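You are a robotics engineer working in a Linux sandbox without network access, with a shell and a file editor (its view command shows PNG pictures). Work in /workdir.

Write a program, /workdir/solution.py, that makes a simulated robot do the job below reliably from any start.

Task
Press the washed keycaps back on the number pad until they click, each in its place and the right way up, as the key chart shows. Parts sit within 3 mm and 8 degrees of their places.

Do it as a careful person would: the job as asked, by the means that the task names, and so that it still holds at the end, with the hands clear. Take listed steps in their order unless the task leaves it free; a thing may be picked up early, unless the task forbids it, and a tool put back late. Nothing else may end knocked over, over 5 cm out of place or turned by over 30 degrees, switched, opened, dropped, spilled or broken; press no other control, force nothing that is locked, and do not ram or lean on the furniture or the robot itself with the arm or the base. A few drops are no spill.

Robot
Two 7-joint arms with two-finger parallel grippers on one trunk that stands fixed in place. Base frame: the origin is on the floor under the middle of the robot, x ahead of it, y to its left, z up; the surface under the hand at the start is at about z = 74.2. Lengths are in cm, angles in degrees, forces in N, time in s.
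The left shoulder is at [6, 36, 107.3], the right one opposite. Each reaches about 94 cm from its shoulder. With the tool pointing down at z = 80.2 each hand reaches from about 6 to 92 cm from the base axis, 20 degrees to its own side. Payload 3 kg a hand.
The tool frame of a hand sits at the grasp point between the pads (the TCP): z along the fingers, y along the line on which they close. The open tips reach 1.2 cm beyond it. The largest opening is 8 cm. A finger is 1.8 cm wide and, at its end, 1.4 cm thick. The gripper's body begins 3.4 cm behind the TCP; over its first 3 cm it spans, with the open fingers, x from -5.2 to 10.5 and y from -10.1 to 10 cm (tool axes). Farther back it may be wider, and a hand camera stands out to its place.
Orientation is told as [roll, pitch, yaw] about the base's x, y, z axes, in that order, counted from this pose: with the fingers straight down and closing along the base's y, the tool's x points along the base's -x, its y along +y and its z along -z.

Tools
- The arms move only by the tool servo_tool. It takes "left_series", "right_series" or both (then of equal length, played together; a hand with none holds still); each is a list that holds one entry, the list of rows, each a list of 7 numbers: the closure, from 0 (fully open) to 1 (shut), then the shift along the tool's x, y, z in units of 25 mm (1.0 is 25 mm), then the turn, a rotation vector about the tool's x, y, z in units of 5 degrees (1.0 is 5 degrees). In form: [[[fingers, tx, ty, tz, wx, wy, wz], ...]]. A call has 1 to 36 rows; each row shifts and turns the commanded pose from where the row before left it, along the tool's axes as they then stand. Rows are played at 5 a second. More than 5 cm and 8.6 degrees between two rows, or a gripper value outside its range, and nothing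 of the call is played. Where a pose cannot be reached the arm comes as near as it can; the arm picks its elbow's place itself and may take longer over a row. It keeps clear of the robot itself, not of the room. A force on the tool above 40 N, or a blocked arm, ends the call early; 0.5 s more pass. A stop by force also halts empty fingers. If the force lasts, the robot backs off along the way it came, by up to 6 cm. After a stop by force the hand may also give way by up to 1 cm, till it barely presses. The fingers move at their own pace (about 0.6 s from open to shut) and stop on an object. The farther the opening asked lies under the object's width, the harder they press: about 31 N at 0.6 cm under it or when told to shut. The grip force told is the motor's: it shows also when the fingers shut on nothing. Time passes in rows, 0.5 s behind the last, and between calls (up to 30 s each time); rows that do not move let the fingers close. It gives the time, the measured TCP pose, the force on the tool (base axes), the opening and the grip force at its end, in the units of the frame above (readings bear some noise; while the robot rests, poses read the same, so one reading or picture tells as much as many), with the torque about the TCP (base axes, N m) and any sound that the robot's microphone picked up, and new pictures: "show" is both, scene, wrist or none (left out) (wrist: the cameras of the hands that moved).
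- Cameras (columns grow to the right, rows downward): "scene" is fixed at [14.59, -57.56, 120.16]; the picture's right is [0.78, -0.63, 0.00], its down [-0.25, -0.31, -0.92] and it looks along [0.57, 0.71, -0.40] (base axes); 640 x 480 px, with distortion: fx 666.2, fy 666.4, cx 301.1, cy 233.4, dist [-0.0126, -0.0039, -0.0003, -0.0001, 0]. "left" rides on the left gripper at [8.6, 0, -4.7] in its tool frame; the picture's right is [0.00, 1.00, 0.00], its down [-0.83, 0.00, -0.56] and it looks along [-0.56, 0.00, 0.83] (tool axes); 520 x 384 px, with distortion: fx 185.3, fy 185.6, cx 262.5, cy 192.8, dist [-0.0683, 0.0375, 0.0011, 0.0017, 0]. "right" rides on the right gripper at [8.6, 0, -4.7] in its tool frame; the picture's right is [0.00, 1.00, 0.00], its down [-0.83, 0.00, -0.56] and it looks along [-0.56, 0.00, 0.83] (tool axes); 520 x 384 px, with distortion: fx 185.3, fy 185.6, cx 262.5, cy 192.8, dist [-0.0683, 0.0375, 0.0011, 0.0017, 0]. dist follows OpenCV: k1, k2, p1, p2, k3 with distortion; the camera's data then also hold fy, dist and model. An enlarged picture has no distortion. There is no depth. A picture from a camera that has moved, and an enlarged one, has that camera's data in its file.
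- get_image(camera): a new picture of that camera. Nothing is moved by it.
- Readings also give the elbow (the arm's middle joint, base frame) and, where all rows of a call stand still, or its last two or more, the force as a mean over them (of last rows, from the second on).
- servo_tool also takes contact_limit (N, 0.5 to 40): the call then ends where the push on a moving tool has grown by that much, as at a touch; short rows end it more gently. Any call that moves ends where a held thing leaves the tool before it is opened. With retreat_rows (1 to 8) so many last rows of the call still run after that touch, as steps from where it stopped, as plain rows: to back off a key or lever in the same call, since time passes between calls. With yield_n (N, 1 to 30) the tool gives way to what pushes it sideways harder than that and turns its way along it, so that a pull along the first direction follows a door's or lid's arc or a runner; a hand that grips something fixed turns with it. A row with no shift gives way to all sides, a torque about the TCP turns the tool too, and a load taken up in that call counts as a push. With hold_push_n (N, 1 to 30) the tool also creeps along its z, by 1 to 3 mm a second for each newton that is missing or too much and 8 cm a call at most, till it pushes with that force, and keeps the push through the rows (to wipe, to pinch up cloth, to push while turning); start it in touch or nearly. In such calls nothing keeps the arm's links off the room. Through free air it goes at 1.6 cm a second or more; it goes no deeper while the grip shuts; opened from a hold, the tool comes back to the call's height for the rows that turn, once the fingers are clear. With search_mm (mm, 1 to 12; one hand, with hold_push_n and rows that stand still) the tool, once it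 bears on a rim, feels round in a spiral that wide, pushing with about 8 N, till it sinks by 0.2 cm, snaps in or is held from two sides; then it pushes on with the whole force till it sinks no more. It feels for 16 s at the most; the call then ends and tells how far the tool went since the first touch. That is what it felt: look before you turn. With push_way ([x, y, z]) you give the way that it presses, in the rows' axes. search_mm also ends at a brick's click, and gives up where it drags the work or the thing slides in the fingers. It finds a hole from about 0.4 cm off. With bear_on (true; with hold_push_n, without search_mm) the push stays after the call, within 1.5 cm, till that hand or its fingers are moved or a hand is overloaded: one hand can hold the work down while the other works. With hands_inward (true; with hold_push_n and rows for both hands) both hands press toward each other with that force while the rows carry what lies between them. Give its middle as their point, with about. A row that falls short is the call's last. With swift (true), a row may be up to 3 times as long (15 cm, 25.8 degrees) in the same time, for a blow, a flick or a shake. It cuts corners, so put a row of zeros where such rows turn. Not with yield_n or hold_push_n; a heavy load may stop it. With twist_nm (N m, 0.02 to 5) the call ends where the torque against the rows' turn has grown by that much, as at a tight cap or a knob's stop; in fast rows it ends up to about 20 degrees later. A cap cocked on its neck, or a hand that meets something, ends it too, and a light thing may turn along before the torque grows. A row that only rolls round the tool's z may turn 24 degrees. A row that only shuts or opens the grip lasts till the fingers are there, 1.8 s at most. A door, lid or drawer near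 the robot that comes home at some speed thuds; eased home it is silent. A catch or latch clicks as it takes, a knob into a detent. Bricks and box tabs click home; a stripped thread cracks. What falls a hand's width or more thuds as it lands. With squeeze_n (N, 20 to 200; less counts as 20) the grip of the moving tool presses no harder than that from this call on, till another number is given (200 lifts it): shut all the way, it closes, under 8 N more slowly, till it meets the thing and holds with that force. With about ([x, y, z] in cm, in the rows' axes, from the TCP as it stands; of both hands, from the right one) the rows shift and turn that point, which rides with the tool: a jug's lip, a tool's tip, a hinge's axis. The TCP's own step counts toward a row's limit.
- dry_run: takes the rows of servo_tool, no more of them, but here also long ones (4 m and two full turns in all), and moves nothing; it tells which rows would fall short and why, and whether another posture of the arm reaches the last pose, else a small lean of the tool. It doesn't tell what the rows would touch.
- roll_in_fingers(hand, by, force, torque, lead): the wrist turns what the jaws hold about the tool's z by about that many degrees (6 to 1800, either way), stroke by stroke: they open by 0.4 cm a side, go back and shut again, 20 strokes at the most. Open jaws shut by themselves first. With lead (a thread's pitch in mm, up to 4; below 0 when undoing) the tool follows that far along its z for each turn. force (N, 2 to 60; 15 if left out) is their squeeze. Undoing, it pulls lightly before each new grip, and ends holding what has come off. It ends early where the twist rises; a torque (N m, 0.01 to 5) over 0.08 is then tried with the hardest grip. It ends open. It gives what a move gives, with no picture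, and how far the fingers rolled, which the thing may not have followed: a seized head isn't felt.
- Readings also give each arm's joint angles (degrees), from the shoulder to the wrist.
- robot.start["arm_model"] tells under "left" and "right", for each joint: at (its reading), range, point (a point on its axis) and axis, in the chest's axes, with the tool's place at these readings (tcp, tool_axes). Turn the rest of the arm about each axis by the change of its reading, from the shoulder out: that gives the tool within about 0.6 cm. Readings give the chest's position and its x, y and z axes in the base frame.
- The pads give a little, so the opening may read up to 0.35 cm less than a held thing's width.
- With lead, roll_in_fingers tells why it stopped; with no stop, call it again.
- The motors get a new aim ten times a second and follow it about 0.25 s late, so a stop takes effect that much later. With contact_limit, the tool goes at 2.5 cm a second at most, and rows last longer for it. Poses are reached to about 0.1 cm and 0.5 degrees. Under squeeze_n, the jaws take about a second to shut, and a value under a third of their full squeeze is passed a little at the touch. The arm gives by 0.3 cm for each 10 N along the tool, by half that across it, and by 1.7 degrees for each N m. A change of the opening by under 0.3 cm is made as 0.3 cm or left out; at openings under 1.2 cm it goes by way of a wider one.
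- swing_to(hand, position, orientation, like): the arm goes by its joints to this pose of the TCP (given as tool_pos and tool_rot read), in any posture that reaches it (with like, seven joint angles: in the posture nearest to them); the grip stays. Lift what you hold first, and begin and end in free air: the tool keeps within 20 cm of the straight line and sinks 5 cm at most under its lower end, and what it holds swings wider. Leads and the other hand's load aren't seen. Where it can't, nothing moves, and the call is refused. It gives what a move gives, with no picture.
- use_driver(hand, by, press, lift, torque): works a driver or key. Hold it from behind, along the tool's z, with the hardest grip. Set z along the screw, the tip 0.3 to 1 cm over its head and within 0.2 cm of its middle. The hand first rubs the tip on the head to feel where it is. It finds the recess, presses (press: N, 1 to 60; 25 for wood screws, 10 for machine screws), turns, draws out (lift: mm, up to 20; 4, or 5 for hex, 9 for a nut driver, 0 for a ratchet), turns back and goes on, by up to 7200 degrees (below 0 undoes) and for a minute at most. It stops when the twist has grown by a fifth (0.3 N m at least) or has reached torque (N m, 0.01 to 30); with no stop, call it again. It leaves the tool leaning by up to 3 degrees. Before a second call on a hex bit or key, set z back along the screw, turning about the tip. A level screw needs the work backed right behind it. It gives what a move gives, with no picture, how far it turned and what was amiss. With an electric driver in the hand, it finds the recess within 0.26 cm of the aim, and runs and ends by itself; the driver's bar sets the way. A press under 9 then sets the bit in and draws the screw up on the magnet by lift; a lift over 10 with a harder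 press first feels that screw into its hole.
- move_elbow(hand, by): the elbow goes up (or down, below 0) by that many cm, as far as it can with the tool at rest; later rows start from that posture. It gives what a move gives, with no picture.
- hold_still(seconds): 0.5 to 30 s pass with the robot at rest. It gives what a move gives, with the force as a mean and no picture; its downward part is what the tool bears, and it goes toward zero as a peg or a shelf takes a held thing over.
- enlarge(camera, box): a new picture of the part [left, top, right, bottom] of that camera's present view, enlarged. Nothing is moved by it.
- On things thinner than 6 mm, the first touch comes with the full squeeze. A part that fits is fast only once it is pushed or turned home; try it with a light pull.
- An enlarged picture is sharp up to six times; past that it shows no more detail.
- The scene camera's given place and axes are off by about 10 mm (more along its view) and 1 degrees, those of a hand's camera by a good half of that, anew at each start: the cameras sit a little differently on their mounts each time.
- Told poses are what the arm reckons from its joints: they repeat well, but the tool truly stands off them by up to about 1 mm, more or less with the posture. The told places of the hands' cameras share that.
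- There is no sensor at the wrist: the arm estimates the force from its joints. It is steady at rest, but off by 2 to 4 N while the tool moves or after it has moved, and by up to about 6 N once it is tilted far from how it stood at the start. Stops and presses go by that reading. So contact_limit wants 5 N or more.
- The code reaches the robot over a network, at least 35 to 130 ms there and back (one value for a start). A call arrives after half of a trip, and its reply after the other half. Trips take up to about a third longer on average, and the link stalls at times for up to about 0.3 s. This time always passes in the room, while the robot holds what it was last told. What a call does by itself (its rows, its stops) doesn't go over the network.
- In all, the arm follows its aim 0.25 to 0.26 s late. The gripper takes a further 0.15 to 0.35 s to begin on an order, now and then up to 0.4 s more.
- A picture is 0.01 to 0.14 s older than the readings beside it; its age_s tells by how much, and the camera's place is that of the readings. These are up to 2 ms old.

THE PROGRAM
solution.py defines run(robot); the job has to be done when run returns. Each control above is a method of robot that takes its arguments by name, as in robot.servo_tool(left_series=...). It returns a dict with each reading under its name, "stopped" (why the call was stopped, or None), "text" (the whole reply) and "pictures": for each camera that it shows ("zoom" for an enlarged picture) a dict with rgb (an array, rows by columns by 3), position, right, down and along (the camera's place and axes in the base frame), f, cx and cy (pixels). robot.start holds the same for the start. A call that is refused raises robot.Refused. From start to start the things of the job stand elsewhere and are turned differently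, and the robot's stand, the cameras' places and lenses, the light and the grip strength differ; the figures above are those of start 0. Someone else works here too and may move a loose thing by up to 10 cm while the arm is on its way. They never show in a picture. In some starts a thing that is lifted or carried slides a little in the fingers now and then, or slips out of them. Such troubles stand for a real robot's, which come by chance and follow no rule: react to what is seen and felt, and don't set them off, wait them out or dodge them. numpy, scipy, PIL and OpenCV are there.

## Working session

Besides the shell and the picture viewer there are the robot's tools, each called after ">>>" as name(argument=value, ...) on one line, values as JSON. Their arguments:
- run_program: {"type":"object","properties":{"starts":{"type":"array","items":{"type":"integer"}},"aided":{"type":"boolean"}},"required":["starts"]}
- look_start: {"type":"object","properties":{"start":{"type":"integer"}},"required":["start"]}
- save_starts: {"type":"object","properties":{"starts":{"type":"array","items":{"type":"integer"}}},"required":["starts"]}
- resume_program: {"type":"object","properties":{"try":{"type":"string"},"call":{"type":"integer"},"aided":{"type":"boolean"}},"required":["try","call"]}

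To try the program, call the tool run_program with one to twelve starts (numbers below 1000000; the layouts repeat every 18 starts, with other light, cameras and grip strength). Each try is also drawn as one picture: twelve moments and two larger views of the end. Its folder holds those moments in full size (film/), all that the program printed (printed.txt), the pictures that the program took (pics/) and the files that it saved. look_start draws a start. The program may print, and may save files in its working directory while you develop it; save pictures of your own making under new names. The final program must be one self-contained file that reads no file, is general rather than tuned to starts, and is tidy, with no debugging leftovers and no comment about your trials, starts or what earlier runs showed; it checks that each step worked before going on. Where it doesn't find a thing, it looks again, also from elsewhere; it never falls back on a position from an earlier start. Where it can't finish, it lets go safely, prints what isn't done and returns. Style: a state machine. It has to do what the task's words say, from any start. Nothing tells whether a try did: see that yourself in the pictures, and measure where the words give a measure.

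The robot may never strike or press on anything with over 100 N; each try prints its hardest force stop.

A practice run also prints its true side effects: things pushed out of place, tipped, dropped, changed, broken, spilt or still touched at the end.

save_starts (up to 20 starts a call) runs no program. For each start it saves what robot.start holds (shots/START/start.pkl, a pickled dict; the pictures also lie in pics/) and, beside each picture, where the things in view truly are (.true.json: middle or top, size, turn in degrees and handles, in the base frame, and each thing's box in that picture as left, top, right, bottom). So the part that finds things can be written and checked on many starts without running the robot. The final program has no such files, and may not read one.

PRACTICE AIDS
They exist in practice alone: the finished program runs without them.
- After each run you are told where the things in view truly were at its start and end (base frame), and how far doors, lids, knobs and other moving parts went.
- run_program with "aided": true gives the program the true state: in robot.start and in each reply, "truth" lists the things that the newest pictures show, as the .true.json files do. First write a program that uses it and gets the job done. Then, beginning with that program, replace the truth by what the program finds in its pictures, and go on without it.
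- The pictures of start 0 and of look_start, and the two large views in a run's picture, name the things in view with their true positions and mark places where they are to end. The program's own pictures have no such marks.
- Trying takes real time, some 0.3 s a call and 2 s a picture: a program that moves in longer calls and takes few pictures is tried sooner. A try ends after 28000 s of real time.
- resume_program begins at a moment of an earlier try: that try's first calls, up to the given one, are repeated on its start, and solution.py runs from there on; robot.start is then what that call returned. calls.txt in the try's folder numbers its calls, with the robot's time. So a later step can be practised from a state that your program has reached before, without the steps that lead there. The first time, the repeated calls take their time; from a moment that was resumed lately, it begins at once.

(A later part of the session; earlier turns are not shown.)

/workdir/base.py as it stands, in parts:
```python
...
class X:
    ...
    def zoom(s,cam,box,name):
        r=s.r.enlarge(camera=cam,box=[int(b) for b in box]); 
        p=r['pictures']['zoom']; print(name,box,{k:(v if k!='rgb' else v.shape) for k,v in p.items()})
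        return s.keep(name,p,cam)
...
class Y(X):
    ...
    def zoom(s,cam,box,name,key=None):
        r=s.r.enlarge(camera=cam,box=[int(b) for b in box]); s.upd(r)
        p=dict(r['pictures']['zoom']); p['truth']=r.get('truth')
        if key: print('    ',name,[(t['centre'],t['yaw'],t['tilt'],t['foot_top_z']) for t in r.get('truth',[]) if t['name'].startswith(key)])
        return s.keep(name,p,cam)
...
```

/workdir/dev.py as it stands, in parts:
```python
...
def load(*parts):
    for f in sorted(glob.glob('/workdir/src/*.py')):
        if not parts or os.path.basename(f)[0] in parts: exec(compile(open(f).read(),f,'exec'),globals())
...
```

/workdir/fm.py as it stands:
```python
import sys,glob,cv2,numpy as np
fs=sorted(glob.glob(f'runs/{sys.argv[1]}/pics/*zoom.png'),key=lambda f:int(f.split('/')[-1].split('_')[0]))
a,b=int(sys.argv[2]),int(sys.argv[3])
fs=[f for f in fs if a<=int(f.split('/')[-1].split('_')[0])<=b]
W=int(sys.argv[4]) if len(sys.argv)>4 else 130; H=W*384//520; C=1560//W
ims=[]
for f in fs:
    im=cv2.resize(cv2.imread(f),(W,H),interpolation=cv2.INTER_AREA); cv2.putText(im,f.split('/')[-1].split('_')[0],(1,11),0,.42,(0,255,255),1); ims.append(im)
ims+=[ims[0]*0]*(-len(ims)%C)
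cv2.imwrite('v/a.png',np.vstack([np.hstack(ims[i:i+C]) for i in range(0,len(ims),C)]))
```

>>> run_program(starts=[53,54,55,56,57,58,1013,2024,30015,400022,77777,912345])

```text
start 53: the program ran to its end; ended at 787 s after 594 calls; force stops 0; side effects: none; picture: runs/049_start53/film.png
truly, at the start (base frame, cm): slash keycap middle [75.0, 10.9, 74.8], turned 99.0 degrees; star keycap middle [69.8, 19.3, 74.8], turned 148.0 degrees; minus keycap middle [66.5, 13.4, 74.8], turned -113.0 degrees; seven keycap middle [55.6, -4.5, 74.8], turned 66.0 degrees; eight keycap middle [74.6, 22.4, 74.8], turned 126.0 degrees; nine keycap middle [61.0, -33.4, 74.8], turned -168.0 degrees; plus keycap middle [75.8, 16.2, 74.8], turned 68.0 degrees; four keycap middle [67.3, 23.4, 74.8], turned 61.0 degrees; five keycap middle [62.7, 11.7, 74.8], turned 101.0 degrees; six keycap middle [68.1, -18.6, 74.8], turned 161.0 degrees; one keycap middle [79.7, -6.4, 74.8], turned 127.0 degrees; two keycap middle [60.5, 23.4, 74.8], turned 107.0 degrees; three keycap middle [65.2, -23.2, 74.8], turned -81.0 degrees; enter keycap middle [75.0, -20.4, 74.8], turned 6.0 degrees; zero keycap middle [54.9, -10.5, 74.8], turned 34.0 degrees; point keycap middle [71.2, -12.7, 74.8], turned 76.0 degrees
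truly, at the end (base frame, cm): slash keycap middle [71.7, 3.9, 76.8], turned 90.0 degrees; star keycap middle [71.7, 2.0, 76.8], turned 90.0 degrees; minus keycap middle [71.7, 0.1, 76.8], turned 90.0 degrees; seven keycap middle [69.8, 5.9, 76.8], turned 90.0 degrees; eight keycap middle [69.8, 3.9, 76.8], turned 90.0 degrees; nine keycap middle [69.8, 2.0, 76.8], turned 90.0 degrees; plus keycap middle [68.9, 0.1, 76.8], turned 90.0 degrees; four keycap middle [67.9, 5.9, 76.8], turned 88.0 degrees; five keycap middle [67.9, 3.9, 76.8], turned 90.0 degrees; six keycap middle [67.9, 2.0, 76.8], turned 90.0 degrees; one keycap middle [66.0, 5.9, 76.8], turned 90.0 degrees; two keycap middle [66.0, 3.9, 76.8], turned 90.0 degrees; three keycap middle [66.0, 2.0, 76.8], turned 90.0 degrees; enter keycap middle [65.1, 0.1, 76.8], turned 90.0 degrees; zero keycap middle [64.1, 4.9, 76.8], turned 90.0 degrees; point keycap middle [64.1, 2.0, 76.8], turned 90.0 degrees
All keycaps are pressed on.

start 54: the program ran to its end; ended at 785 s after 598 calls; force stops 0; side effects: none; picture: runs/049_start54/film.png
truly, at the start (base frame, cm): slash keycap middle [75.7, 13.2, 74.8], turned 42.0 degrees; star keycap middle [74.8, 22.4, 74.8], turned 14.0 degrees; minus keycap middle [66.6, 12.4, 74.8], turned -158.0 degrees; seven keycap middle [73.3, -10.2, 74.8], turned -113.0 degrees; eight keycap middle [90.5, 26.2, 74.8], turned 119.0 degrees; nine keycap middle [62.9, -15.3, 74.8], turned 60.0 degrees; plus keycap middle [65.6, 20.6, 74.8], turned -34.0 degrees; four keycap middle [68.5, 43.7, 74.8], turned 116.0 degrees; five keycap middle [57.2, 20.7, 74.8], turned -82.0 degrees; six keycap middle [68.7, -24.9, 74.8], turned 173.0 degrees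; one keycap middle [55.9, -0.9, 74.8], turned 83.0 degrees; two keycap middle [65.9, 28.7, 74.8], turned 137.0 degrees; three keycap middle [54.2, -20.3, 74.8], turned 1.0 degrees; enter keycap middle [60.3, -10.3, 74.8], turned -79.0 degrees; zero keycap middle [53.2, -13.9, 74.8], turned 166.0 degrees; point keycap middle [59.2, -5.1, 74.8], turned 82.0 degrees
truly, at the end (base frame, cm): slash keycap middle [71.7, 4.0, 76.8], turned 91.0 degrees; star keycap middle [71.7, 2.1, 76.8], turned 90.0 degrees; minus keycap middle [71.7, 0.2, 76.8], turned 91.0 degrees; seven keycap middle [69.8, 5.9, 76.8], turned 90.0 degrees; eight keycap middle [69.8, 4.0, 76.8], turned 90.0 degrees; nine keycap middle [69.8, 2.1, 76.8], turned 91.0 degrees; plus keycap middle [68.9, 0.2, 76.8], turned 90.0 degrees; four keycap middle [67.9, 5.9, 76.8], turned 88.0 degrees; five keycap middle [67.9, 4.0, 76.8], turned 89.0 degrees; six keycap middle [67.9, 2.1, 76.8], turned 90.0 degrees; one keycap middle [66.0, 5.9, 76.8], turned 89.0 degrees; two keycap middle [66.0, 4.0, 76.8], turned 90.0 degrees; three keycap middle [66.0, 2.1, 76.8], turned 91.0 degrees; enter keycap middle [65.1, 0.2, 76.8], turned 90.0 degrees; zero keycap middle [64.1, 4.9, 76.8], turned 90.0 degrees; point keycap middle [64.1, 2.1, 76.8], turned 90.0 degrees
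All keycaps are pressed on.

start 55: the program ran to its end; ended at 836 s after 615 calls; force stops 0; side effects: none; picture: runs/049_start55/film.png
truly, at the start (base frame, cm): slash keycap middle [78.0, 9.1, 74.8], turned -71.0 degrees; star keycap middle [67.2, 23.4, 74.8], turned 30.0 degrees; minus keycap middle [72.7, 13.6, 74.8], turned -159.0 degrees; seven keycap middle [56.4, -2.1, 74.8], turned -32.0 degrees; eight keycap middle [77.5, 33.6, 74.8], turned -109.0 degrees; nine keycap middle [81.4, -30.2, 74.8], turned 174.0 degrees; plus keycap middle [50.4, 7.6, 74.6], turned -178.0 degrees; four keycap middle [73.4, 24.1, 74.8], turned 149.0 degrees; five keycap middle [63.4, 28.8, 74.8], turned -89.0 degrees; six keycap middle [59.2, -29.8, 74.8], turned -121.0 degrees; one keycap middle [67.7, -6.7, 74.8], turned 145.0 degrees; two keycap middle [55.3, 34.5, 74.8], turned -72.0 degrees; three keycap middle [56.8, -15.2, 74.8], turned -24.0 degrees; enter keycap middle [73.2, -18.8, 74.8], turned -83.0 degrees; zero keycap middle [65.3, -20.6, 74.8], turned -140.0 degrees; point keycap middle [77.4, -12.8, 74.8], turned -133.0 degrees
truly, at the end (base frame, cm): slash keycap middle [71.7, 4.0, 76.8], turned 89.0 degrees; star keycap middle [71.7, 2.1, 76.8], turned 90.0 degrees; minus keycap middle [71.7, 0.2, 76.8], turned 90.0 degrees; seven keycap middle [69.8, 5.9, 76.8], turned 90.0 degrees; eight keycap middle [69.8, 4.0, 76.8], turned 95.0 degrees; nine keycap middle [69.8, 2.1, 76.8], turned 90.0 degrees; plus keycap middle [68.9, 0.2, 76.8], turned 90.0 degrees; four keycap middle [67.9, 5.9, 76.8], turned 90.0 degrees; five keycap middle [67.9, 4.0, 76.8], turned 90.0 degrees; six keycap middle [67.9, 2.1, 76.8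], turned 90.0 degrees; one keycap middle [66.0, 5.9, 76.8], turned 90.0 degrees; two keycap middle [66.0, 4.0, 76.8], turned 90.0 degrees; three keycap middle [66.0, 2.1, 76.8], turned 90.0 degrees; enter keycap middle [65.1, 0.2, 76.8], turned 89.0 degrees; zero keycap middle [64.1, 4.9, 76.8], turned 90.0 degrees; point keycap middle [64.1, 2.1, 76.8], turned 90.0 degrees
All keycaps are pressed on.

start 56: the program ran to its end; ended at 1207 s after 801 calls; force stops 0; side effects: none; picture: runs/049_start56/film.png
truly, at the start (base frame, cm): slash keycap middle [74.8, 6.1, 74.8], turned -81.0 degrees; star keycap middle [75.2, 10.2, 74.8], turned 14.0 degrees; minus keycap middle [54.9, 4.4, 74.8], turned -91.0 degrees; seven keycap middle [59.5, -11.1, 74.8], turned 180.0 degrees; eight keycap middle [74.4, 20.7, 74.8], turned 120.0 degrees; nine keycap middle [83.0, -22.1, 74.8], turned 23.0 degrees; plus keycap middle [70.8, 7.7, 74.8], turned -13.0 degrees; four keycap middle [60.2, 20.3, 74.8], turned -18.0 degrees; five keycap middle [67.1, 15.9, 74.8], turned 178.0 degrees; six keycap middle [54.1, -30.0, 74.8], turned 99.0 degrees; one keycap middle [79.7, -8.2, 74.8], turned -96.0 degrees; two keycap middle [45.5, 23.2, 74.6], turned -20.0 degrees; three keycap middle [65.7, -13.7, 74.8], turned 83.0 degrees; enter keycap middle [69.3, -27.8, 74.8], turned 23.0 degrees; zero keycap middle [45.7, -16.8, 74.6], turned -105.0 degrees; point keycap middle [58.3, -20.1, 74.8], turned 129.0 degrees
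truly, at the end (base frame, cm): slash keycap middle [71.7, -1.0, 76.8], turned 90.0 degrees; star keycap middle [71.7, -2.9, 76.8], turned 90.0 degrees; minus keycap middle [71.7, -4.8, 76.8], turned 90.0 degrees; seven keycap middle [69.8, 0.9, 76.8], turned 91.0 degrees; eight keycap middle [69.8, -1.0, 76.8], turned 90.0 degrees; nine keycap middle [69.8, -2.9, 76.8], turned 90.0 degrees; plus keycap middle [68.9, -4.8, 76.8], turned 93.0 degrees; four keycap middle [67.9, 0.9, 76.8], turned 89.0 degrees; five keycap middle [67.9, -1.0, 76.8], turned 90.0 degrees; six keycap middle [67.9, -2.9, 76.8], turned 90.0 degrees; one keycap middle [66.0, 0.9, 76.8], turned 91.0 degrees; two keycap middle [66.0, -1.0, 76.8], turned 91.0 degrees; three keycap middle [66.0, -2.9, 76.8], turned 90.0 degrees; enter keycap middle [65.1, -4.8, 76.8], turned 90.0 degrees; zero keycap middle [64.1, -0.1, 76.8], turned 90.0 degrees; point keycap middle [64.1, -2.9, 76.8], turned 89.0 degrees
All keycaps are pressed on.

start 57: the program ran to its end; ended at 831 s after 610 calls; force stops 0; side effects: none; picture: runs/049_start57/film.png
truly, at the start (base frame, cm): slash keycap middle [83.3, 2.0, 74.8], turned 109.0 degrees; star keycap middle [79.5, 22.4, 74.8], turned 36.0 degrees; minus keycap middle [62.1, 15.8, 74.8], turned -169.0 degrees; seven keycap middle [75.2, -0.9, 74.8], turned 56.0 degrees; eight keycap middle [67.2, 28.5, 74.8], turned 96.0 degrees; nine keycap middle [66.8, -26.4, 74.8], turned 95.0 degrees; plus keycap middle [64.6, 23.8, 74.8], turned -68.0 degrees; four keycap middle [81.1, 38.9, 74.8], turned 118.0 degrees; five keycap middle [73.6, 28.6, 74.8], turned -96.0 degrees; six keycap middle [55.8, -18.5, 74.8], turned 137.0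 degrees; one keycap middle [76.0, -6.0, 74.8], turned 5.0 degrees; two keycap middle [61.0, 37.9, 74.8], turned 102.0 degrees; three keycap middle [53.9, -10.4, 74.8], turned -104.0 degrees; enter keycap middle [70.4, -18.4, 74.8], turned 157.0 degrees; zero keycap middle [53.7, -3.7, 74.8], turned -144.0 degrees; point keycap middle [67.2, -2.1, 74.8], turned 156.0 degrees
truly, at the end (base frame, cm): slash keycap middle [71.7, 9.0, 76.8], turned 89.0 degrees; star keycap middle [71.7, 7.1, 76.8], turned 90.0 degrees; minus keycap middle [71.7, 5.2, 76.8], turned 90.0 degrees; seven keycap middle [69.8, 10.9, 76.8], turned 90.0 degrees; eight keycap middle [69.8, 9.0, 76.8], turned 90.0 degrees; nine keycap middle [69.8, 7.1, 76.8], turned 90.0 degrees; plus keycap middle [68.9, 5.2, 76.8], turned 90.0 degrees; four keycap middle [67.9, 10.9, 76.8], turned 90.0 degrees; five keycap middle [67.9, 9.0, 76.8], turned 89.0 degrees; six keycap middle [67.9, 7.1, 76.8], turned 90.0 degrees; one keycap middle [66.0, 10.9, 76.8], turned 90.0 degrees; two keycap middle [66.0, 9.0, 76.8], turned 90.0 degrees; three keycap middle [66.0, 7.1, 76.8], turned 90.0 degrees; enter keycap middle [65.1, 5.2, 76.8], turned 89.0 degrees; zero keycap middle [64.1, 9.9, 76.8], turned 90.0 degrees; point keycap middle [64.1, 7.1, 76.8], turned 90.0 degrees
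All keycaps are pressed on.

start 58: the program ran to its end; ended at 905 s after 666 calls; force stops 0; side effects: none; picture: runs/049_start58/film.png
truly, at the start (base frame, cm): slash keycap middle [79.5, 25.4, 74.8], turned 26.0 degrees; star keycap middle [72.4, 23.1, 74.8], turned 106.0 degrees; minus keycap middle [69.2, 30.9, 74.8], turned -41.0 degrees; seven keycap middle [67.3, 9.4, 74.8], turned 165.0 degrees; eight keycap middle [79.6, 34.7, 74.8], turned 111.0 degrees; nine keycap middle [73.2, -15.8, 74.8], turned 18.0 degrees; plus keycap middle [53.5, 21.3, 74.6], turned 23.0 degrees; four keycap middle [83.6, 41.2, 74.8], turned -12.0 degrees; five keycap middle [74.5, 33.7, 74.8], turned -117.0 degrees; six keycap middle [82.3, -22.3, 74.8], turned 141.0 degrees; one keycap middle [88.6, -4.5, 74.8], turned 149.0 degrees; two keycap middle [73.7, 28.1, 74.8], turned -133.0 degrees; three keycap middle [67.4, -6.7, 74.8], turned 24.0 degrees; enter keycap middle [77.7, 1.6, 74.8], turned 47.0 degrees; zero keycap middle [86.0, 3.8, 74.8], turned -24.0 degrees; point keycap middle [89.8, -10.3, 74.8], turned -172.0 degrees
truly, at the end (base frame, cm): slash keycap middle [81.7, 14.0, 76.8], turned 90.0 degrees; star keycap middle [81.7, 12.1, 76.8], turned 90.0 degrees; minus keycap middle [81.7, 10.2, 76.8], turned 90.0 degrees; seven keycap middle [79.8, 15.9, 76.8], turned 90.0 degrees; eight keycap middle [79.8, 14.0, 76.8], turned 90.0 degrees; nine keycap middle [79.8, 12.1, 76.8], turned 90.0 degrees; plus keycap middle [78.9, 10.2, 76.8], turned 90.0 degrees; four keycap middle [77.9, 15.9, 76.8], turned 90.0 degrees; five keycap middle [77.9, 14.0, 76.8], turned 91.0 degrees; six keycap middle [77.9, 12.1, 76.8],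 turned 90.0 degrees; one keycap middle [76.0, 15.9, 76.8], turned 90.0 degrees; two keycap middle [76.0, 14.0, 76.8], turned 90.0 degrees; three keycap middle [76.0, 12.1, 76.8], turned 90.0 degrees; enter keycap middle [75.1, 10.2, 76.8], turned 90.0 degrees; zero keycap middle [74.1, 14.9, 76.8], turned 90.0 degrees; point keycap middle [74.1, 12.1, 76.8], turned 92.0 degrees
All keycaps are pressed on.

start 1013: the program ran to its end; ended at 1124 s after 774 calls; force stops 0; side effects: none; picture: runs/049_start1013/film.png
truly, at the start (base frame, cm): slash keycap middle [74.7, 21.1, 74.8], turned -17.0 degrees; star keycap middle [86.0, 20.9, 74.8], turned -152.0 degrees; minus keycap middle [70.5, 16.5, 74.8], turned 158.0 degrees; seven keycap middle [76.4, -5.3, 74.8], turned 143.0 degrees; eight keycap middle [83.8, 31.6, 74.8], turned -2.0 degrees; nine keycap middle [73.3, -24.8, 74.8], turned 179.0 degrees; plus keycap middle [53.7, 18.4, 74.6], turned 45.0 degrees; four keycap middle [65.7, 42.7, 74.8], turned -96.0 degrees; five keycap middle [69.9, 25.9, 74.8], turned 46.0 degrees; six keycap middle [56.1, -12.5, 74.6], turned -60.0 degrees; one keycap middle [84.4, -6.8, 74.8], turned 60.0 degrees; two keycap middle [73.0, 30.5, 74.8], turned -8.0 degrees; three keycap middle [61.1, -14.2, 74.8], turned 35.0 degrees; enter keycap middle [77.8, -15.3, 74.8], turned -111.0 degrees; zero keycap middle [71.4, -9.7, 74.8], turned 128.0 degrees; point keycap middle [67.0, -0.7, 74.8], turned 88.0 degrees
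truly, at the end (base frame, cm): slash keycap middle [76.7, 9.0, 76.8], turned 90.0 degrees; star keycap middle [76.7, 7.1, 76.8], turned 90.0 degrees; minus keycap middle [76.7, 5.2, 76.8], turned 90.0 degrees; seven keycap middle [74.8, 10.9, 76.8], turned 90.0 degrees; eight keycap middle [74.8, 9.0, 76.8], turned 90.0 degrees; nine keycap middle [74.8, 7.1, 76.8], turned 90.0 degrees; plus keycap middle [73.9, 5.2, 76.8], turned 90.0 degrees; four keycap middle [72.9, 10.9, 76.8], turned 90.0 degrees; five keycap middle [72.9, 9.0, 76.8], turned 91.0 degrees; six keycap middle [72.9, 7.1, 76.8], turned 90.0 degrees; one keycap middle [71.0, 10.9, 76.8], turned 90.0 degrees; two keycap middle [71.0, 9.0, 76.8], turned 90.0 degrees; three keycap middle [71.0, 7.1, 76.8], turned 90.0 degrees; enter keycap middle [70.1, 5.2, 76.8], turned 91.0 degrees; zero keycap middle [69.1, 9.9, 76.8], turned 91.0 degrees; point keycap middle [69.1, 7.1, 76.8], turned 90.0 degrees
All keycaps are pressed on.

start 2024: the program ran to its end; ended at 992 s after 686 calls; force stops 0; side effects: none; picture: runs/049_start2024/film.png
truly, at the start (base frame, cm): slash keycap middle [79.6, 7.4, 74.8], turned 56.0 degrees; star keycap middle [78.5, 13.2, 74.8], turned -160.0 degrees; minus keycap middle [68.3, 14.3, 74.8], turned 78.0 degrees; seven keycap middle [74.2, -10.8, 74.8], turned -94.0 degrees; eight keycap middle [91.1, 27.4, 74.8], turned -167.0 degrees; nine keycap middle [85.6, -25.0, 74.8], turned -67.0 degrees; plus keycap middle [56.1, 19.5, 74.8], turned -113.0 degrees; four keycap middle [69.2, 24.9, 74.8], turned 52.0 degrees; five keycap middle [61.7, 21.1, 74.8], turned 58.0 degrees; six keycap middle [61.7, -29.2, 74.8], turned 111.0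 degrees; one keycap middle [79.3, 0.9, 74.8], turned -165.0 degrees; two keycap middle [70.3, 32.1, 74.8], turned -36.0 degrees; three keycap middle [69.2, -25.2, 74.8], turned -68.0 degrees; enter keycap middle [76.5, -16.8, 74.8], turned -16.0 degrees; zero keycap middle [57.0, -15.8, 74.8], turned 80.0 degrees; point keycap middle [75.1, -4.9, 74.8], turned 157.0 degrees
truly, at the end (base frame, cm): slash keycap middle [71.7, 4.0, 76.8], turned 90.0 degrees; star keycap middle [71.7, 2.1, 76.8], turned 89.0 degrees; minus keycap middle [71.7, 0.2, 76.8], turned 89.0 degrees; seven keycap middle [69.8, 5.9, 76.8], turned 90.0 degrees; eight keycap middle [69.8, 4.0, 76.8], turned 88.0 degrees; nine keycap middle [69.8, 2.1, 76.8], turned 89.0 degrees; plus keycap middle [68.9, 0.2, 76.8], turned 90.0 degrees; four keycap middle [67.9, 5.9, 76.8], turned 89.0 degrees; five keycap middle [67.9, 4.0, 76.8], turned 91.0 degrees; six keycap middle [67.9, 2.1, 76.8], turned 90.0 degrees; one keycap middle [66.0, 5.9, 76.8], turned 90.0 degrees; two keycap middle [66.0, 4.0, 76.8], turned 90.0 degrees; three keycap middle [66.0, 2.1, 76.8], turned 90.0 degrees; enter keycap middle [65.1, 0.2, 76.8], turned 90.0 degrees; zero keycap middle [64.1, 4.9, 76.8], turned 89.0 degrees; point keycap middle [64.1, 2.1, 76.8], turned 89.0 degrees
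All keycaps are pressed on.

start 30015: the program ran to its end; ended at 868 s after 619 calls; force stops 0; side effects: none; picture: runs/049_start30015/film.png
truly, at the start (base frame, cm): slash keycap middle [67.1, 6.4, 74.8], turned 179.0 degrees; star keycap middle [67.9, 15.9, 74.8], turned 5.0 degrees; minus keycap middle [59.0, 15.1, 74.8], turned -177.0 degrees; seven keycap middle [58.0, -4.3, 74.8], turned 3.0 degrees; eight keycap middle [80.2, 4.2, 74.8], turned -111.0 degrees; nine keycap middle [83.9, -32.6, 74.8], turned 136.0 degrees; plus keycap middle [51.1, 6.9, 74.6], turned -172.0 degrees; four keycap middle [64.5, 27.7, 74.8], turned 26.0 degrees; five keycap middle [59.7, 21.8, 74.8], turned 164.0 degrees; six keycap middle [73.1, -29.9, 74.8], turned 11.0 degrees; one keycap middle [75.4, -16.9, 74.8], turned 125.0 degrees; two keycap middle [73.0, 31.6, 74.8], turned 104.0 degrees; three keycap middle [53.9, -24.0, 74.8], turned -153.0 degrees; enter keycap middle [67.3, -31.0, 74.8], turned 105.0 degrees; zero keycap middle [68.1, -17.8, 74.8], turned -93.0 degrees; point keycap middle [61.2, -22.4, 74.8], turned 111.0 degrees
truly, at the end (base frame, cm): slash keycap middle [71.7, -1.0, 76.8], turned 90.0 degrees; star keycap middle [71.7, -2.9, 76.8], turned 90.0 degrees; minus keycap middle [71.7, -4.8, 76.8], turned 91.0 degrees; seven keycap middle [69.8, 0.9, 76.8], turned 90.0 degrees; eight keycap middle [69.8, -1.0, 76.8], turned 90.0 degrees; nine keycap middle [69.8, -2.9, 76.8], turned 90.0 degrees; plus keycap middle [68.9, -4.8, 76.8], turned 91.0 degrees; four keycap middle [67.9, 0.9, 76.8], turned 89.0 degrees; five keycap middle [67.9, -1.0, 76.8], turned 89.0 degrees; six keycap middle [67.9, -2.9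, 76.8], turned 90.0 degrees; one keycap middle [66.0, 0.9, 76.8], turned 92.0 degrees; two keycap middle [66.0, -1.0, 76.8], turned 90.0 degrees; three keycap middle [66.0, -2.9, 76.8], turned 90.0 degrees; enter keycap middle [65.1, -4.8, 76.8], turned 91.0 degrees; zero keycap middle [64.1, -0.1, 76.8], turned 90.0 degrees; point keycap middle [64.1, -2.9, 76.8], turned 90.0 degrees
All keycaps are pressed on.

start 400022: the program ran to its end; ended at 1271 s after 813 calls; force stops 0; side effects: none; picture: runs/049_start400022/film.png
truly, at the start (base frame, cm): slash keycap middle [79.6, 7.4, 74.8], turned 56.0 degrees; star keycap middle [78.5, 13.2, 74.8], turned -160.0 degrees; minus keycap middle [68.3, 14.3, 74.8], turned 78.0 degrees; seven keycap middle [74.2, -10.8, 74.8], turned -94.0 degrees; eight keycap middle [91.1, 27.4, 74.8], turned -167.0 degrees; nine keycap middle [85.6, -25.0, 74.8], turned -67.0 degrees; plus keycap middle [56.1, 19.5, 74.8], turned -113.0 degrees; four keycap middle [69.2, 24.9, 74.8], turned 52.0 degrees; five keycap middle [61.7, 21.1, 74.8], turned 58.0 degrees; six keycap middle [61.7, -29.2, 74.8], turned 111.0 degrees; one keycap middle [79.3, 0.9, 74.8], turned -165.0 degrees; two keycap middle [70.3, 32.1, 74.8], turned -36.0 degrees; three keycap middle [69.2, -25.2, 74.8], turned -68.0 degrees; enter keycap middle [76.5, -16.8, 74.8], turned -16.0 degrees; zero keycap middle [57.0, -15.8, 74.8], turned 80.0 degrees; point keycap middle [75.1, -4.9, 74.8], turned 157.0 degrees
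truly, at the end (base frame, cm): slash keycap middle [71.7, 4.0, 76.8], turned 90.0 degrees; star keycap middle [71.7, 2.1, 76.8], turned 90.0 degrees; minus keycap middle [71.7, 0.2, 76.8], turned 90.0 degrees; seven keycap middle [69.8, 5.9, 76.8], turned 90.0 degrees; eight keycap middle [69.8, 4.0, 76.8], turned 90.0 degrees; nine keycap middle [69.8, 2.1, 76.8], turned 90.0 degrees; plus keycap middle [68.9, 0.2, 76.8], turned 90.0 degrees; four keycap middle [67.9, 5.9, 76.8], turned 90.0 degrees; five keycap middle [67.9, 4.0, 76.8], turned 90.0 degrees; six keycap middle [67.9, 2.1, 76.8], turned 90.0 degrees; one keycap middle [66.0, 5.9, 76.8], turned 90.0 degrees; two keycap middle [66.0, 4.0, 76.8], turned 91.0 degrees; three keycap middle [66.0, 2.1, 76.8], turned 90.0 degrees; enter keycap middle [65.1, 0.2, 76.8], turned 90.0 degrees; zero keycap middle [64.1, 4.9, 76.8], turned 90.0 degrees; point keycap middle [64.1, 2.1, 76.8], turned 90.0 degrees
All keycaps are pressed on.

start 77777: the program ran to its end; ended at 824 s after 621 calls; force stops 0; side effects: none; picture: runs/049_start77777/film.png
truly, at the start (base frame, cm): slash keycap middle [75.0, 10.9, 74.8], turned 99.0 degrees; star keycap middle [69.8, 19.3, 74.8], turned 148.0 degrees; minus keycap middle [66.5, 13.4, 74.8], turned -113.0 degrees; seven keycap middle [55.6, -4.5, 74.8], turned 66.0 degrees; eight keycap middle [74.6, 22.4, 74.8], turned 126.0 degrees; nine keycap middle [61.0, -33.4, 74.8], turned -168.0 degrees; plus keycap middle [75.8, 16.2, 74.8], turned 69.0 degrees; four keycap middle [67.3, 23.4, 74.8], turned 61.0 degrees; five keycap middle [62.7, 11.8, 74.8], turned 101.0 degrees; six keycap middle [68.1, -18.6, 74.8], turned 161.0 degrees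; one keycap middle [79.7, -6.4, 74.8], turned 127.0 degrees; two keycap middle [60.5, 23.4, 74.8], turned 107.0 degrees; three keycap middle [65.2, -23.1, 74.8], turned -81.0 degrees; enter keycap middle [75.0, -20.4, 74.8], turned 6.0 degrees; zero keycap middle [54.9, -10.5, 74.8], turned 34.0 degrees; point keycap middle [71.2, -12.7, 74.8], turned 76.0 degrees
truly, at the end (base frame, cm): slash keycap middle [71.7, 4.0, 76.8], turned 90.0 degrees; star keycap middle [71.7, 2.1, 76.8], turned 90.0 degrees; minus keycap middle [71.7, 0.2, 76.8], turned 90.0 degrees; seven keycap middle [69.8, 5.9, 76.8], turned 91.0 degrees; eight keycap middle [69.8, 4.0, 76.8], turned 90.0 degrees; nine keycap middle [69.8, 2.1, 76.8], turned 90.0 degrees; plus keycap middle [68.9, 0.2, 76.8], turned 90.0 degrees; four keycap middle [67.9, 5.9, 76.8], turned 90.0 degrees; five keycap middle [67.9, 4.0, 76.8], turned 90.0 degrees; six keycap middle [67.9, 2.1, 76.8], turned 91.0 degrees; one keycap middle [66.0, 5.9, 76.8], turned 90.0 degrees; two keycap middle [66.0, 4.0, 76.8], turned 90.0 degrees; three keycap middle [66.0, 2.1, 76.8], turned 89.0 degrees; enter keycap middle [65.1, 0.2, 76.8], turned 90.0 degrees; zero keycap middle [64.1, 4.9, 76.8], turned 90.0 degrees; point keycap middle [64.1, 2.1, 76.8], turned 90.0 degrees
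All keycaps are pressed on.

start 912345: the program ran to its end; ended at 888 s after 682 calls; force stops 0; side effects: none; picture: runs/049_start912345/film.png
truly, at the start (base frame, cm): slash keycap middle [80.1, 28.3, 74.8], turned 8.0 degrees; star keycap middle [62.2, 29.0, 74.8], turned -175.0 degrees; minus keycap middle [70.9, 23.5, 74.8], turned 132.0 degrees; seven keycap middle [51.3, 1.7, 74.6], turned 137.0 degrees; eight keycap middle [67.9, 28.8, 74.8], turned 71.0 degrees; nine keycap middle [71.7, -14.7, 74.8], turned 43.0 degrees; plus keycap middle [56.6, 23.8, 74.8], turned 92.0 degrees; four keycap middle [89.4, 48.5, 74.8], turned -155.0 degrees; five keycap middle [51.7, 38.1, 74.6], turned -3.0 degrees; six keycap middle [52.3, -6.7, 74.6], turned 72.0 degrees; one keycap middle [59.1, 9.7, 74.8], turned 29.0 degrees; two keycap middle [79.9, 39.3, 74.8], turned 115.0 degrees; three keycap middle [76.1, -16.3, 74.8], turned 107.0 degrees; enter keycap middle [72.3, -9.3, 74.8], turned -125.0 degrees; zero keycap middle [77.1, 2.3, 74.8], turned 167.0 degrees; point keycap middle [78.5, 7.5, 74.8], turned -129.0 degrees
truly, at the end (base frame, cm): slash keycap middle [71.7, 14.0, 76.8], turned 91.0 degrees; star keycap middle [71.7, 12.1, 76.8], turned 91.0 degrees; minus keycap middle [71.7, 10.2, 76.8], turned 91.0 degrees; seven keycap middle [69.8, 15.9, 76.8], turned 90.0 degrees; eight keycap middle [69.8, 14.0, 76.8], turned 91.0 degrees; nine keycap middle [69.8, 12.1, 76.8], turned 90.0 degrees; plus keycap middle [68.9, 10.2, 76.8], turned 90.0 degrees; four keycap middle [67.9, 15.9, 76.8], turned 91.0 degrees; five keycap middle [67.9, 14.0, 76.8], turned 90.0 degrees; six keycap middle [67.9, 12.1, 76.8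], turned 90.0 degrees; one keycap middle [66.0, 15.9, 76.8], turned 90.0 degrees; two keycap middle [66.0, 14.0, 76.8], turned 90.0 degrees; three keycap middle [66.0, 12.1, 76.8], turned 91.0 degrees; enter keycap middle [65.1, 10.2, 76.8], turned 90.0 degrees; zero keycap middle [64.1, 14.9, 76.8], turned 90.0 degrees; point keycap middle [64.1, 12.1, 76.8], turned 90.0 degrees
All keycaps are pressed on.
```

```bash
cd /workdir && cat > ep.py <<'EOF'
import glob,json,cv2,numpy as np
rows=[];W=156;H=W*384//520; ends=[]
def tile(f,t,W=W,H=H):
    im=cv2.resize(cv2.imread(f),(W,H),interpolation=cv2.INTER_AREA); im=(255*(im/255)**.7).astype(np.uint8); cv2.putText(im,t,(1,11),0,.42,(0,255,255),1); return im
for d in sorted(glob.glob('runs/049_*')):
    fs=sorted(glob.glob(d+'/pics/*zoom.png'),key=lambda f:int(f.split('/')[-1].split('_')[0]))
    n=[int(f.split('/')[-1].split('_')[0]) for f in fs]
    wide=[i for i,f in enumerate(fs) if json.load(open(f[:-3]+'json'))['f']<215]
    ep=[i for j,i in enumerate(wide) if j and n[i]>122 and i-wide[j-1]>3]
    s=d.split('start')[1]; print(s,[n[i] for i in wide if n[i]>100])
    for i in ep: rows.append(np.hstack([tile(fs[k],f'{s}:{n[k]}') for k in range(i-2,i+3)]))
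    ends.append(tile(fs[-3],s,260,192))
if len(rows)%2: rows.append(rows[0]*0)
cv2.imwrite('v/a.png',np.vstack([np.hstack(rows[i:i+2]) for i in range(0,len(rows),2)]))
cv2.imwrite('v/b.png',np.vstack([np.hstack(ends[i:i+6]) for i in (0,6)]))
EOF
python3 ep.py; cmp solution.py runs/049_start53/solution.py && echo same
```

```text
1013 [103, 114, 201, 257, 410, 689]
2024 [103, 533, 538, 543]
30015 [106, 264, 459]
400022 [101, 110, 517, 521, 527, 577, 669, 673, 678, 781]
53 [108]
54 [145]
55 [102]
56 [105, 112, 207, 214, 219, 266, 314]
57 [108, 163]
58 [106, 115, 204]
77777 [107, 469]
912345 [102, 109, 162, 167, 192, 242]
same
```

View /workdir/v/a.png

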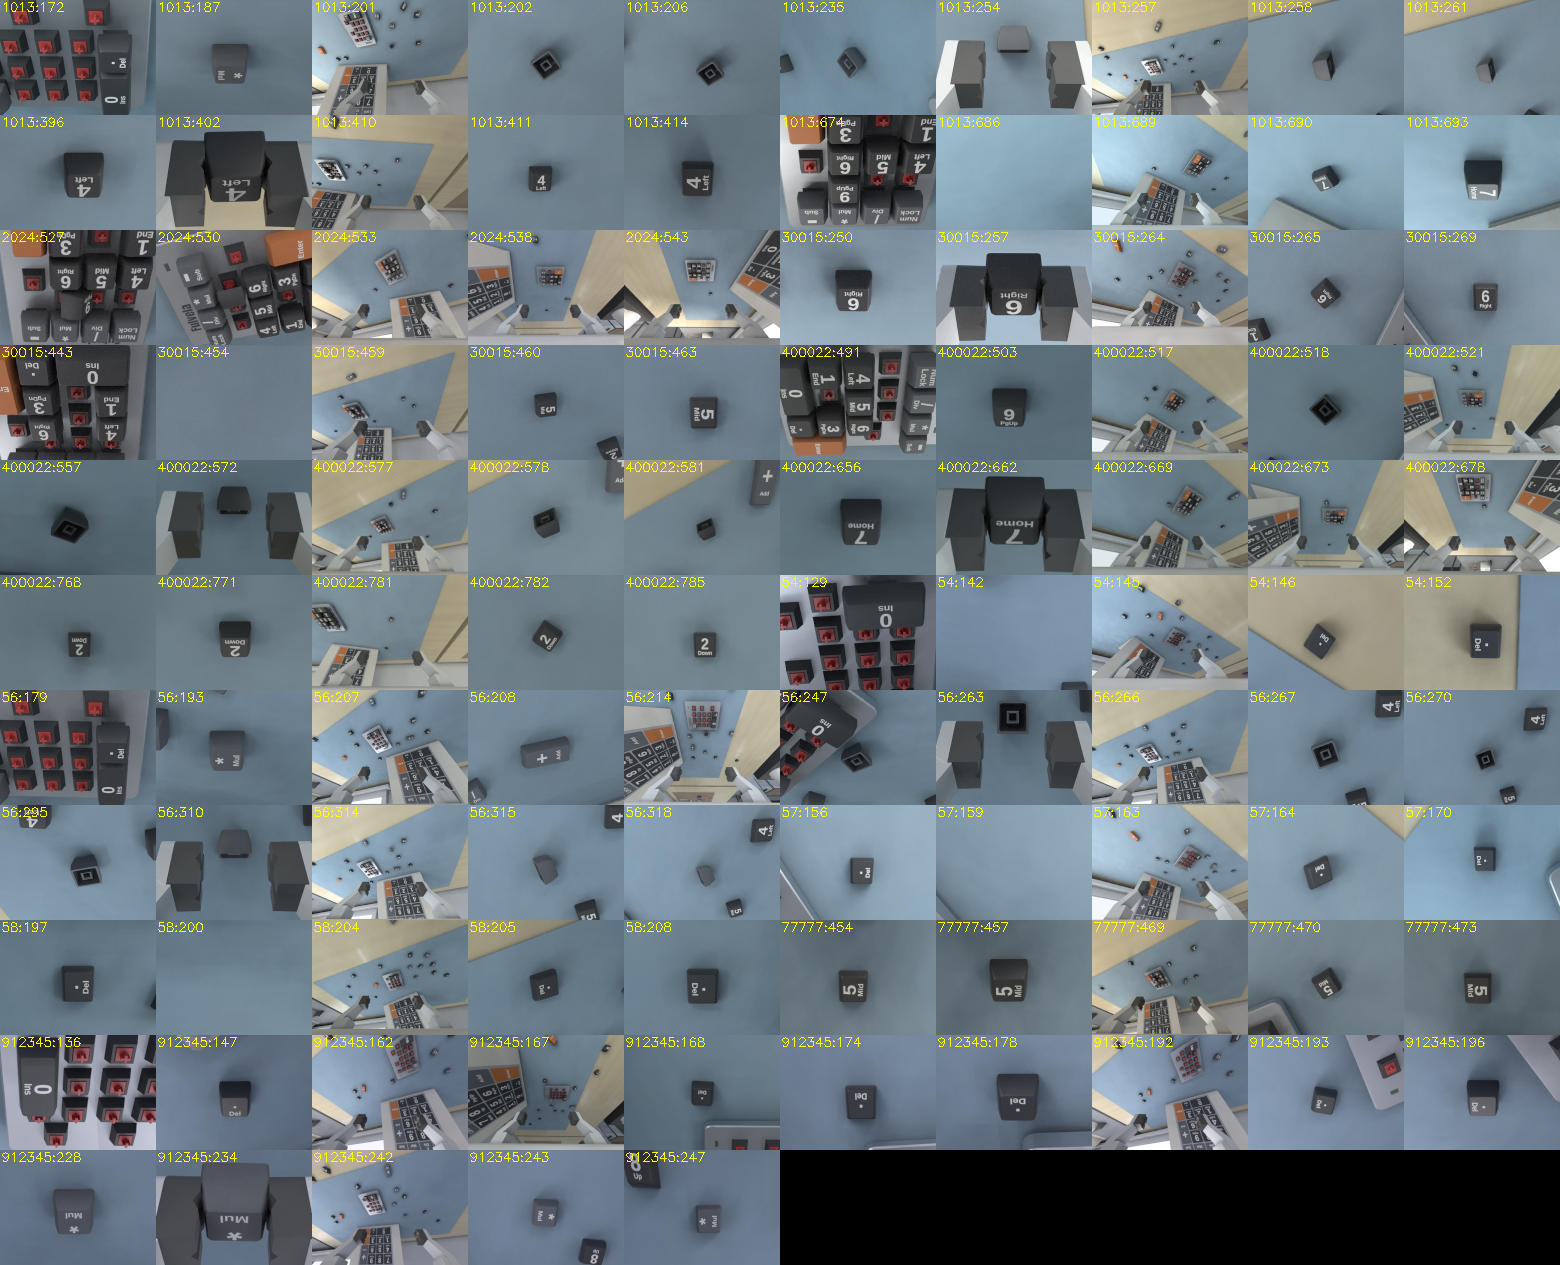

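View /workdir/v/b.png

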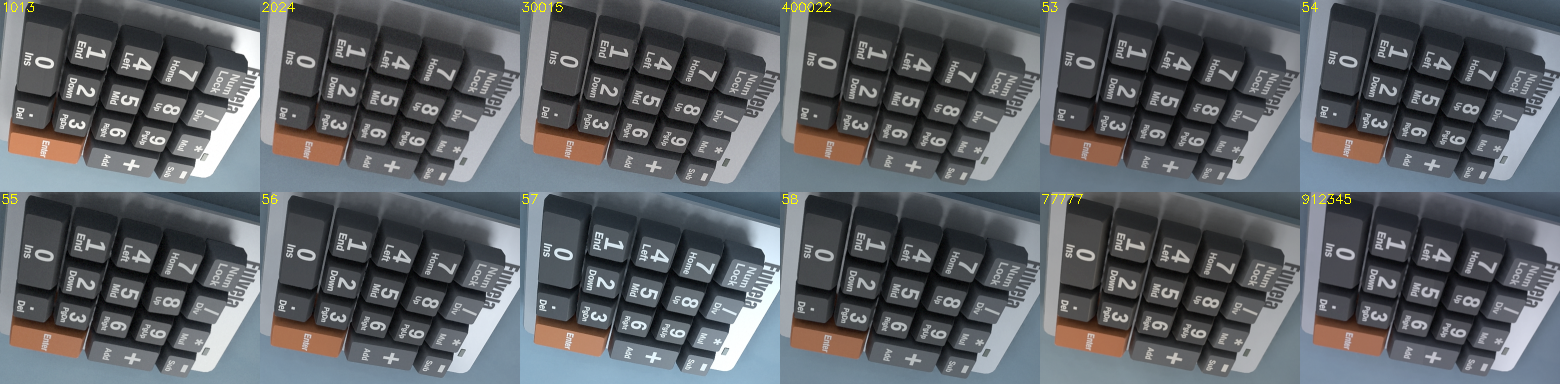

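```bash
cd /workdir && python3 fm.py 049_start2024 505 532 260; cmp solution.py solution_final_v5.py && echo final-in-place
```

```text
final-in-place
```

View /workdir/v/a.png

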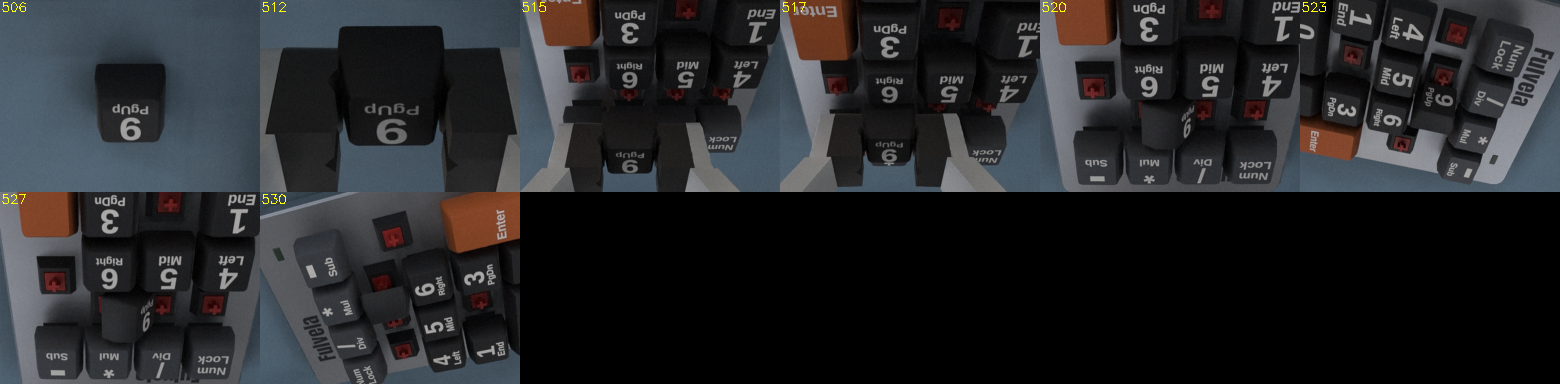

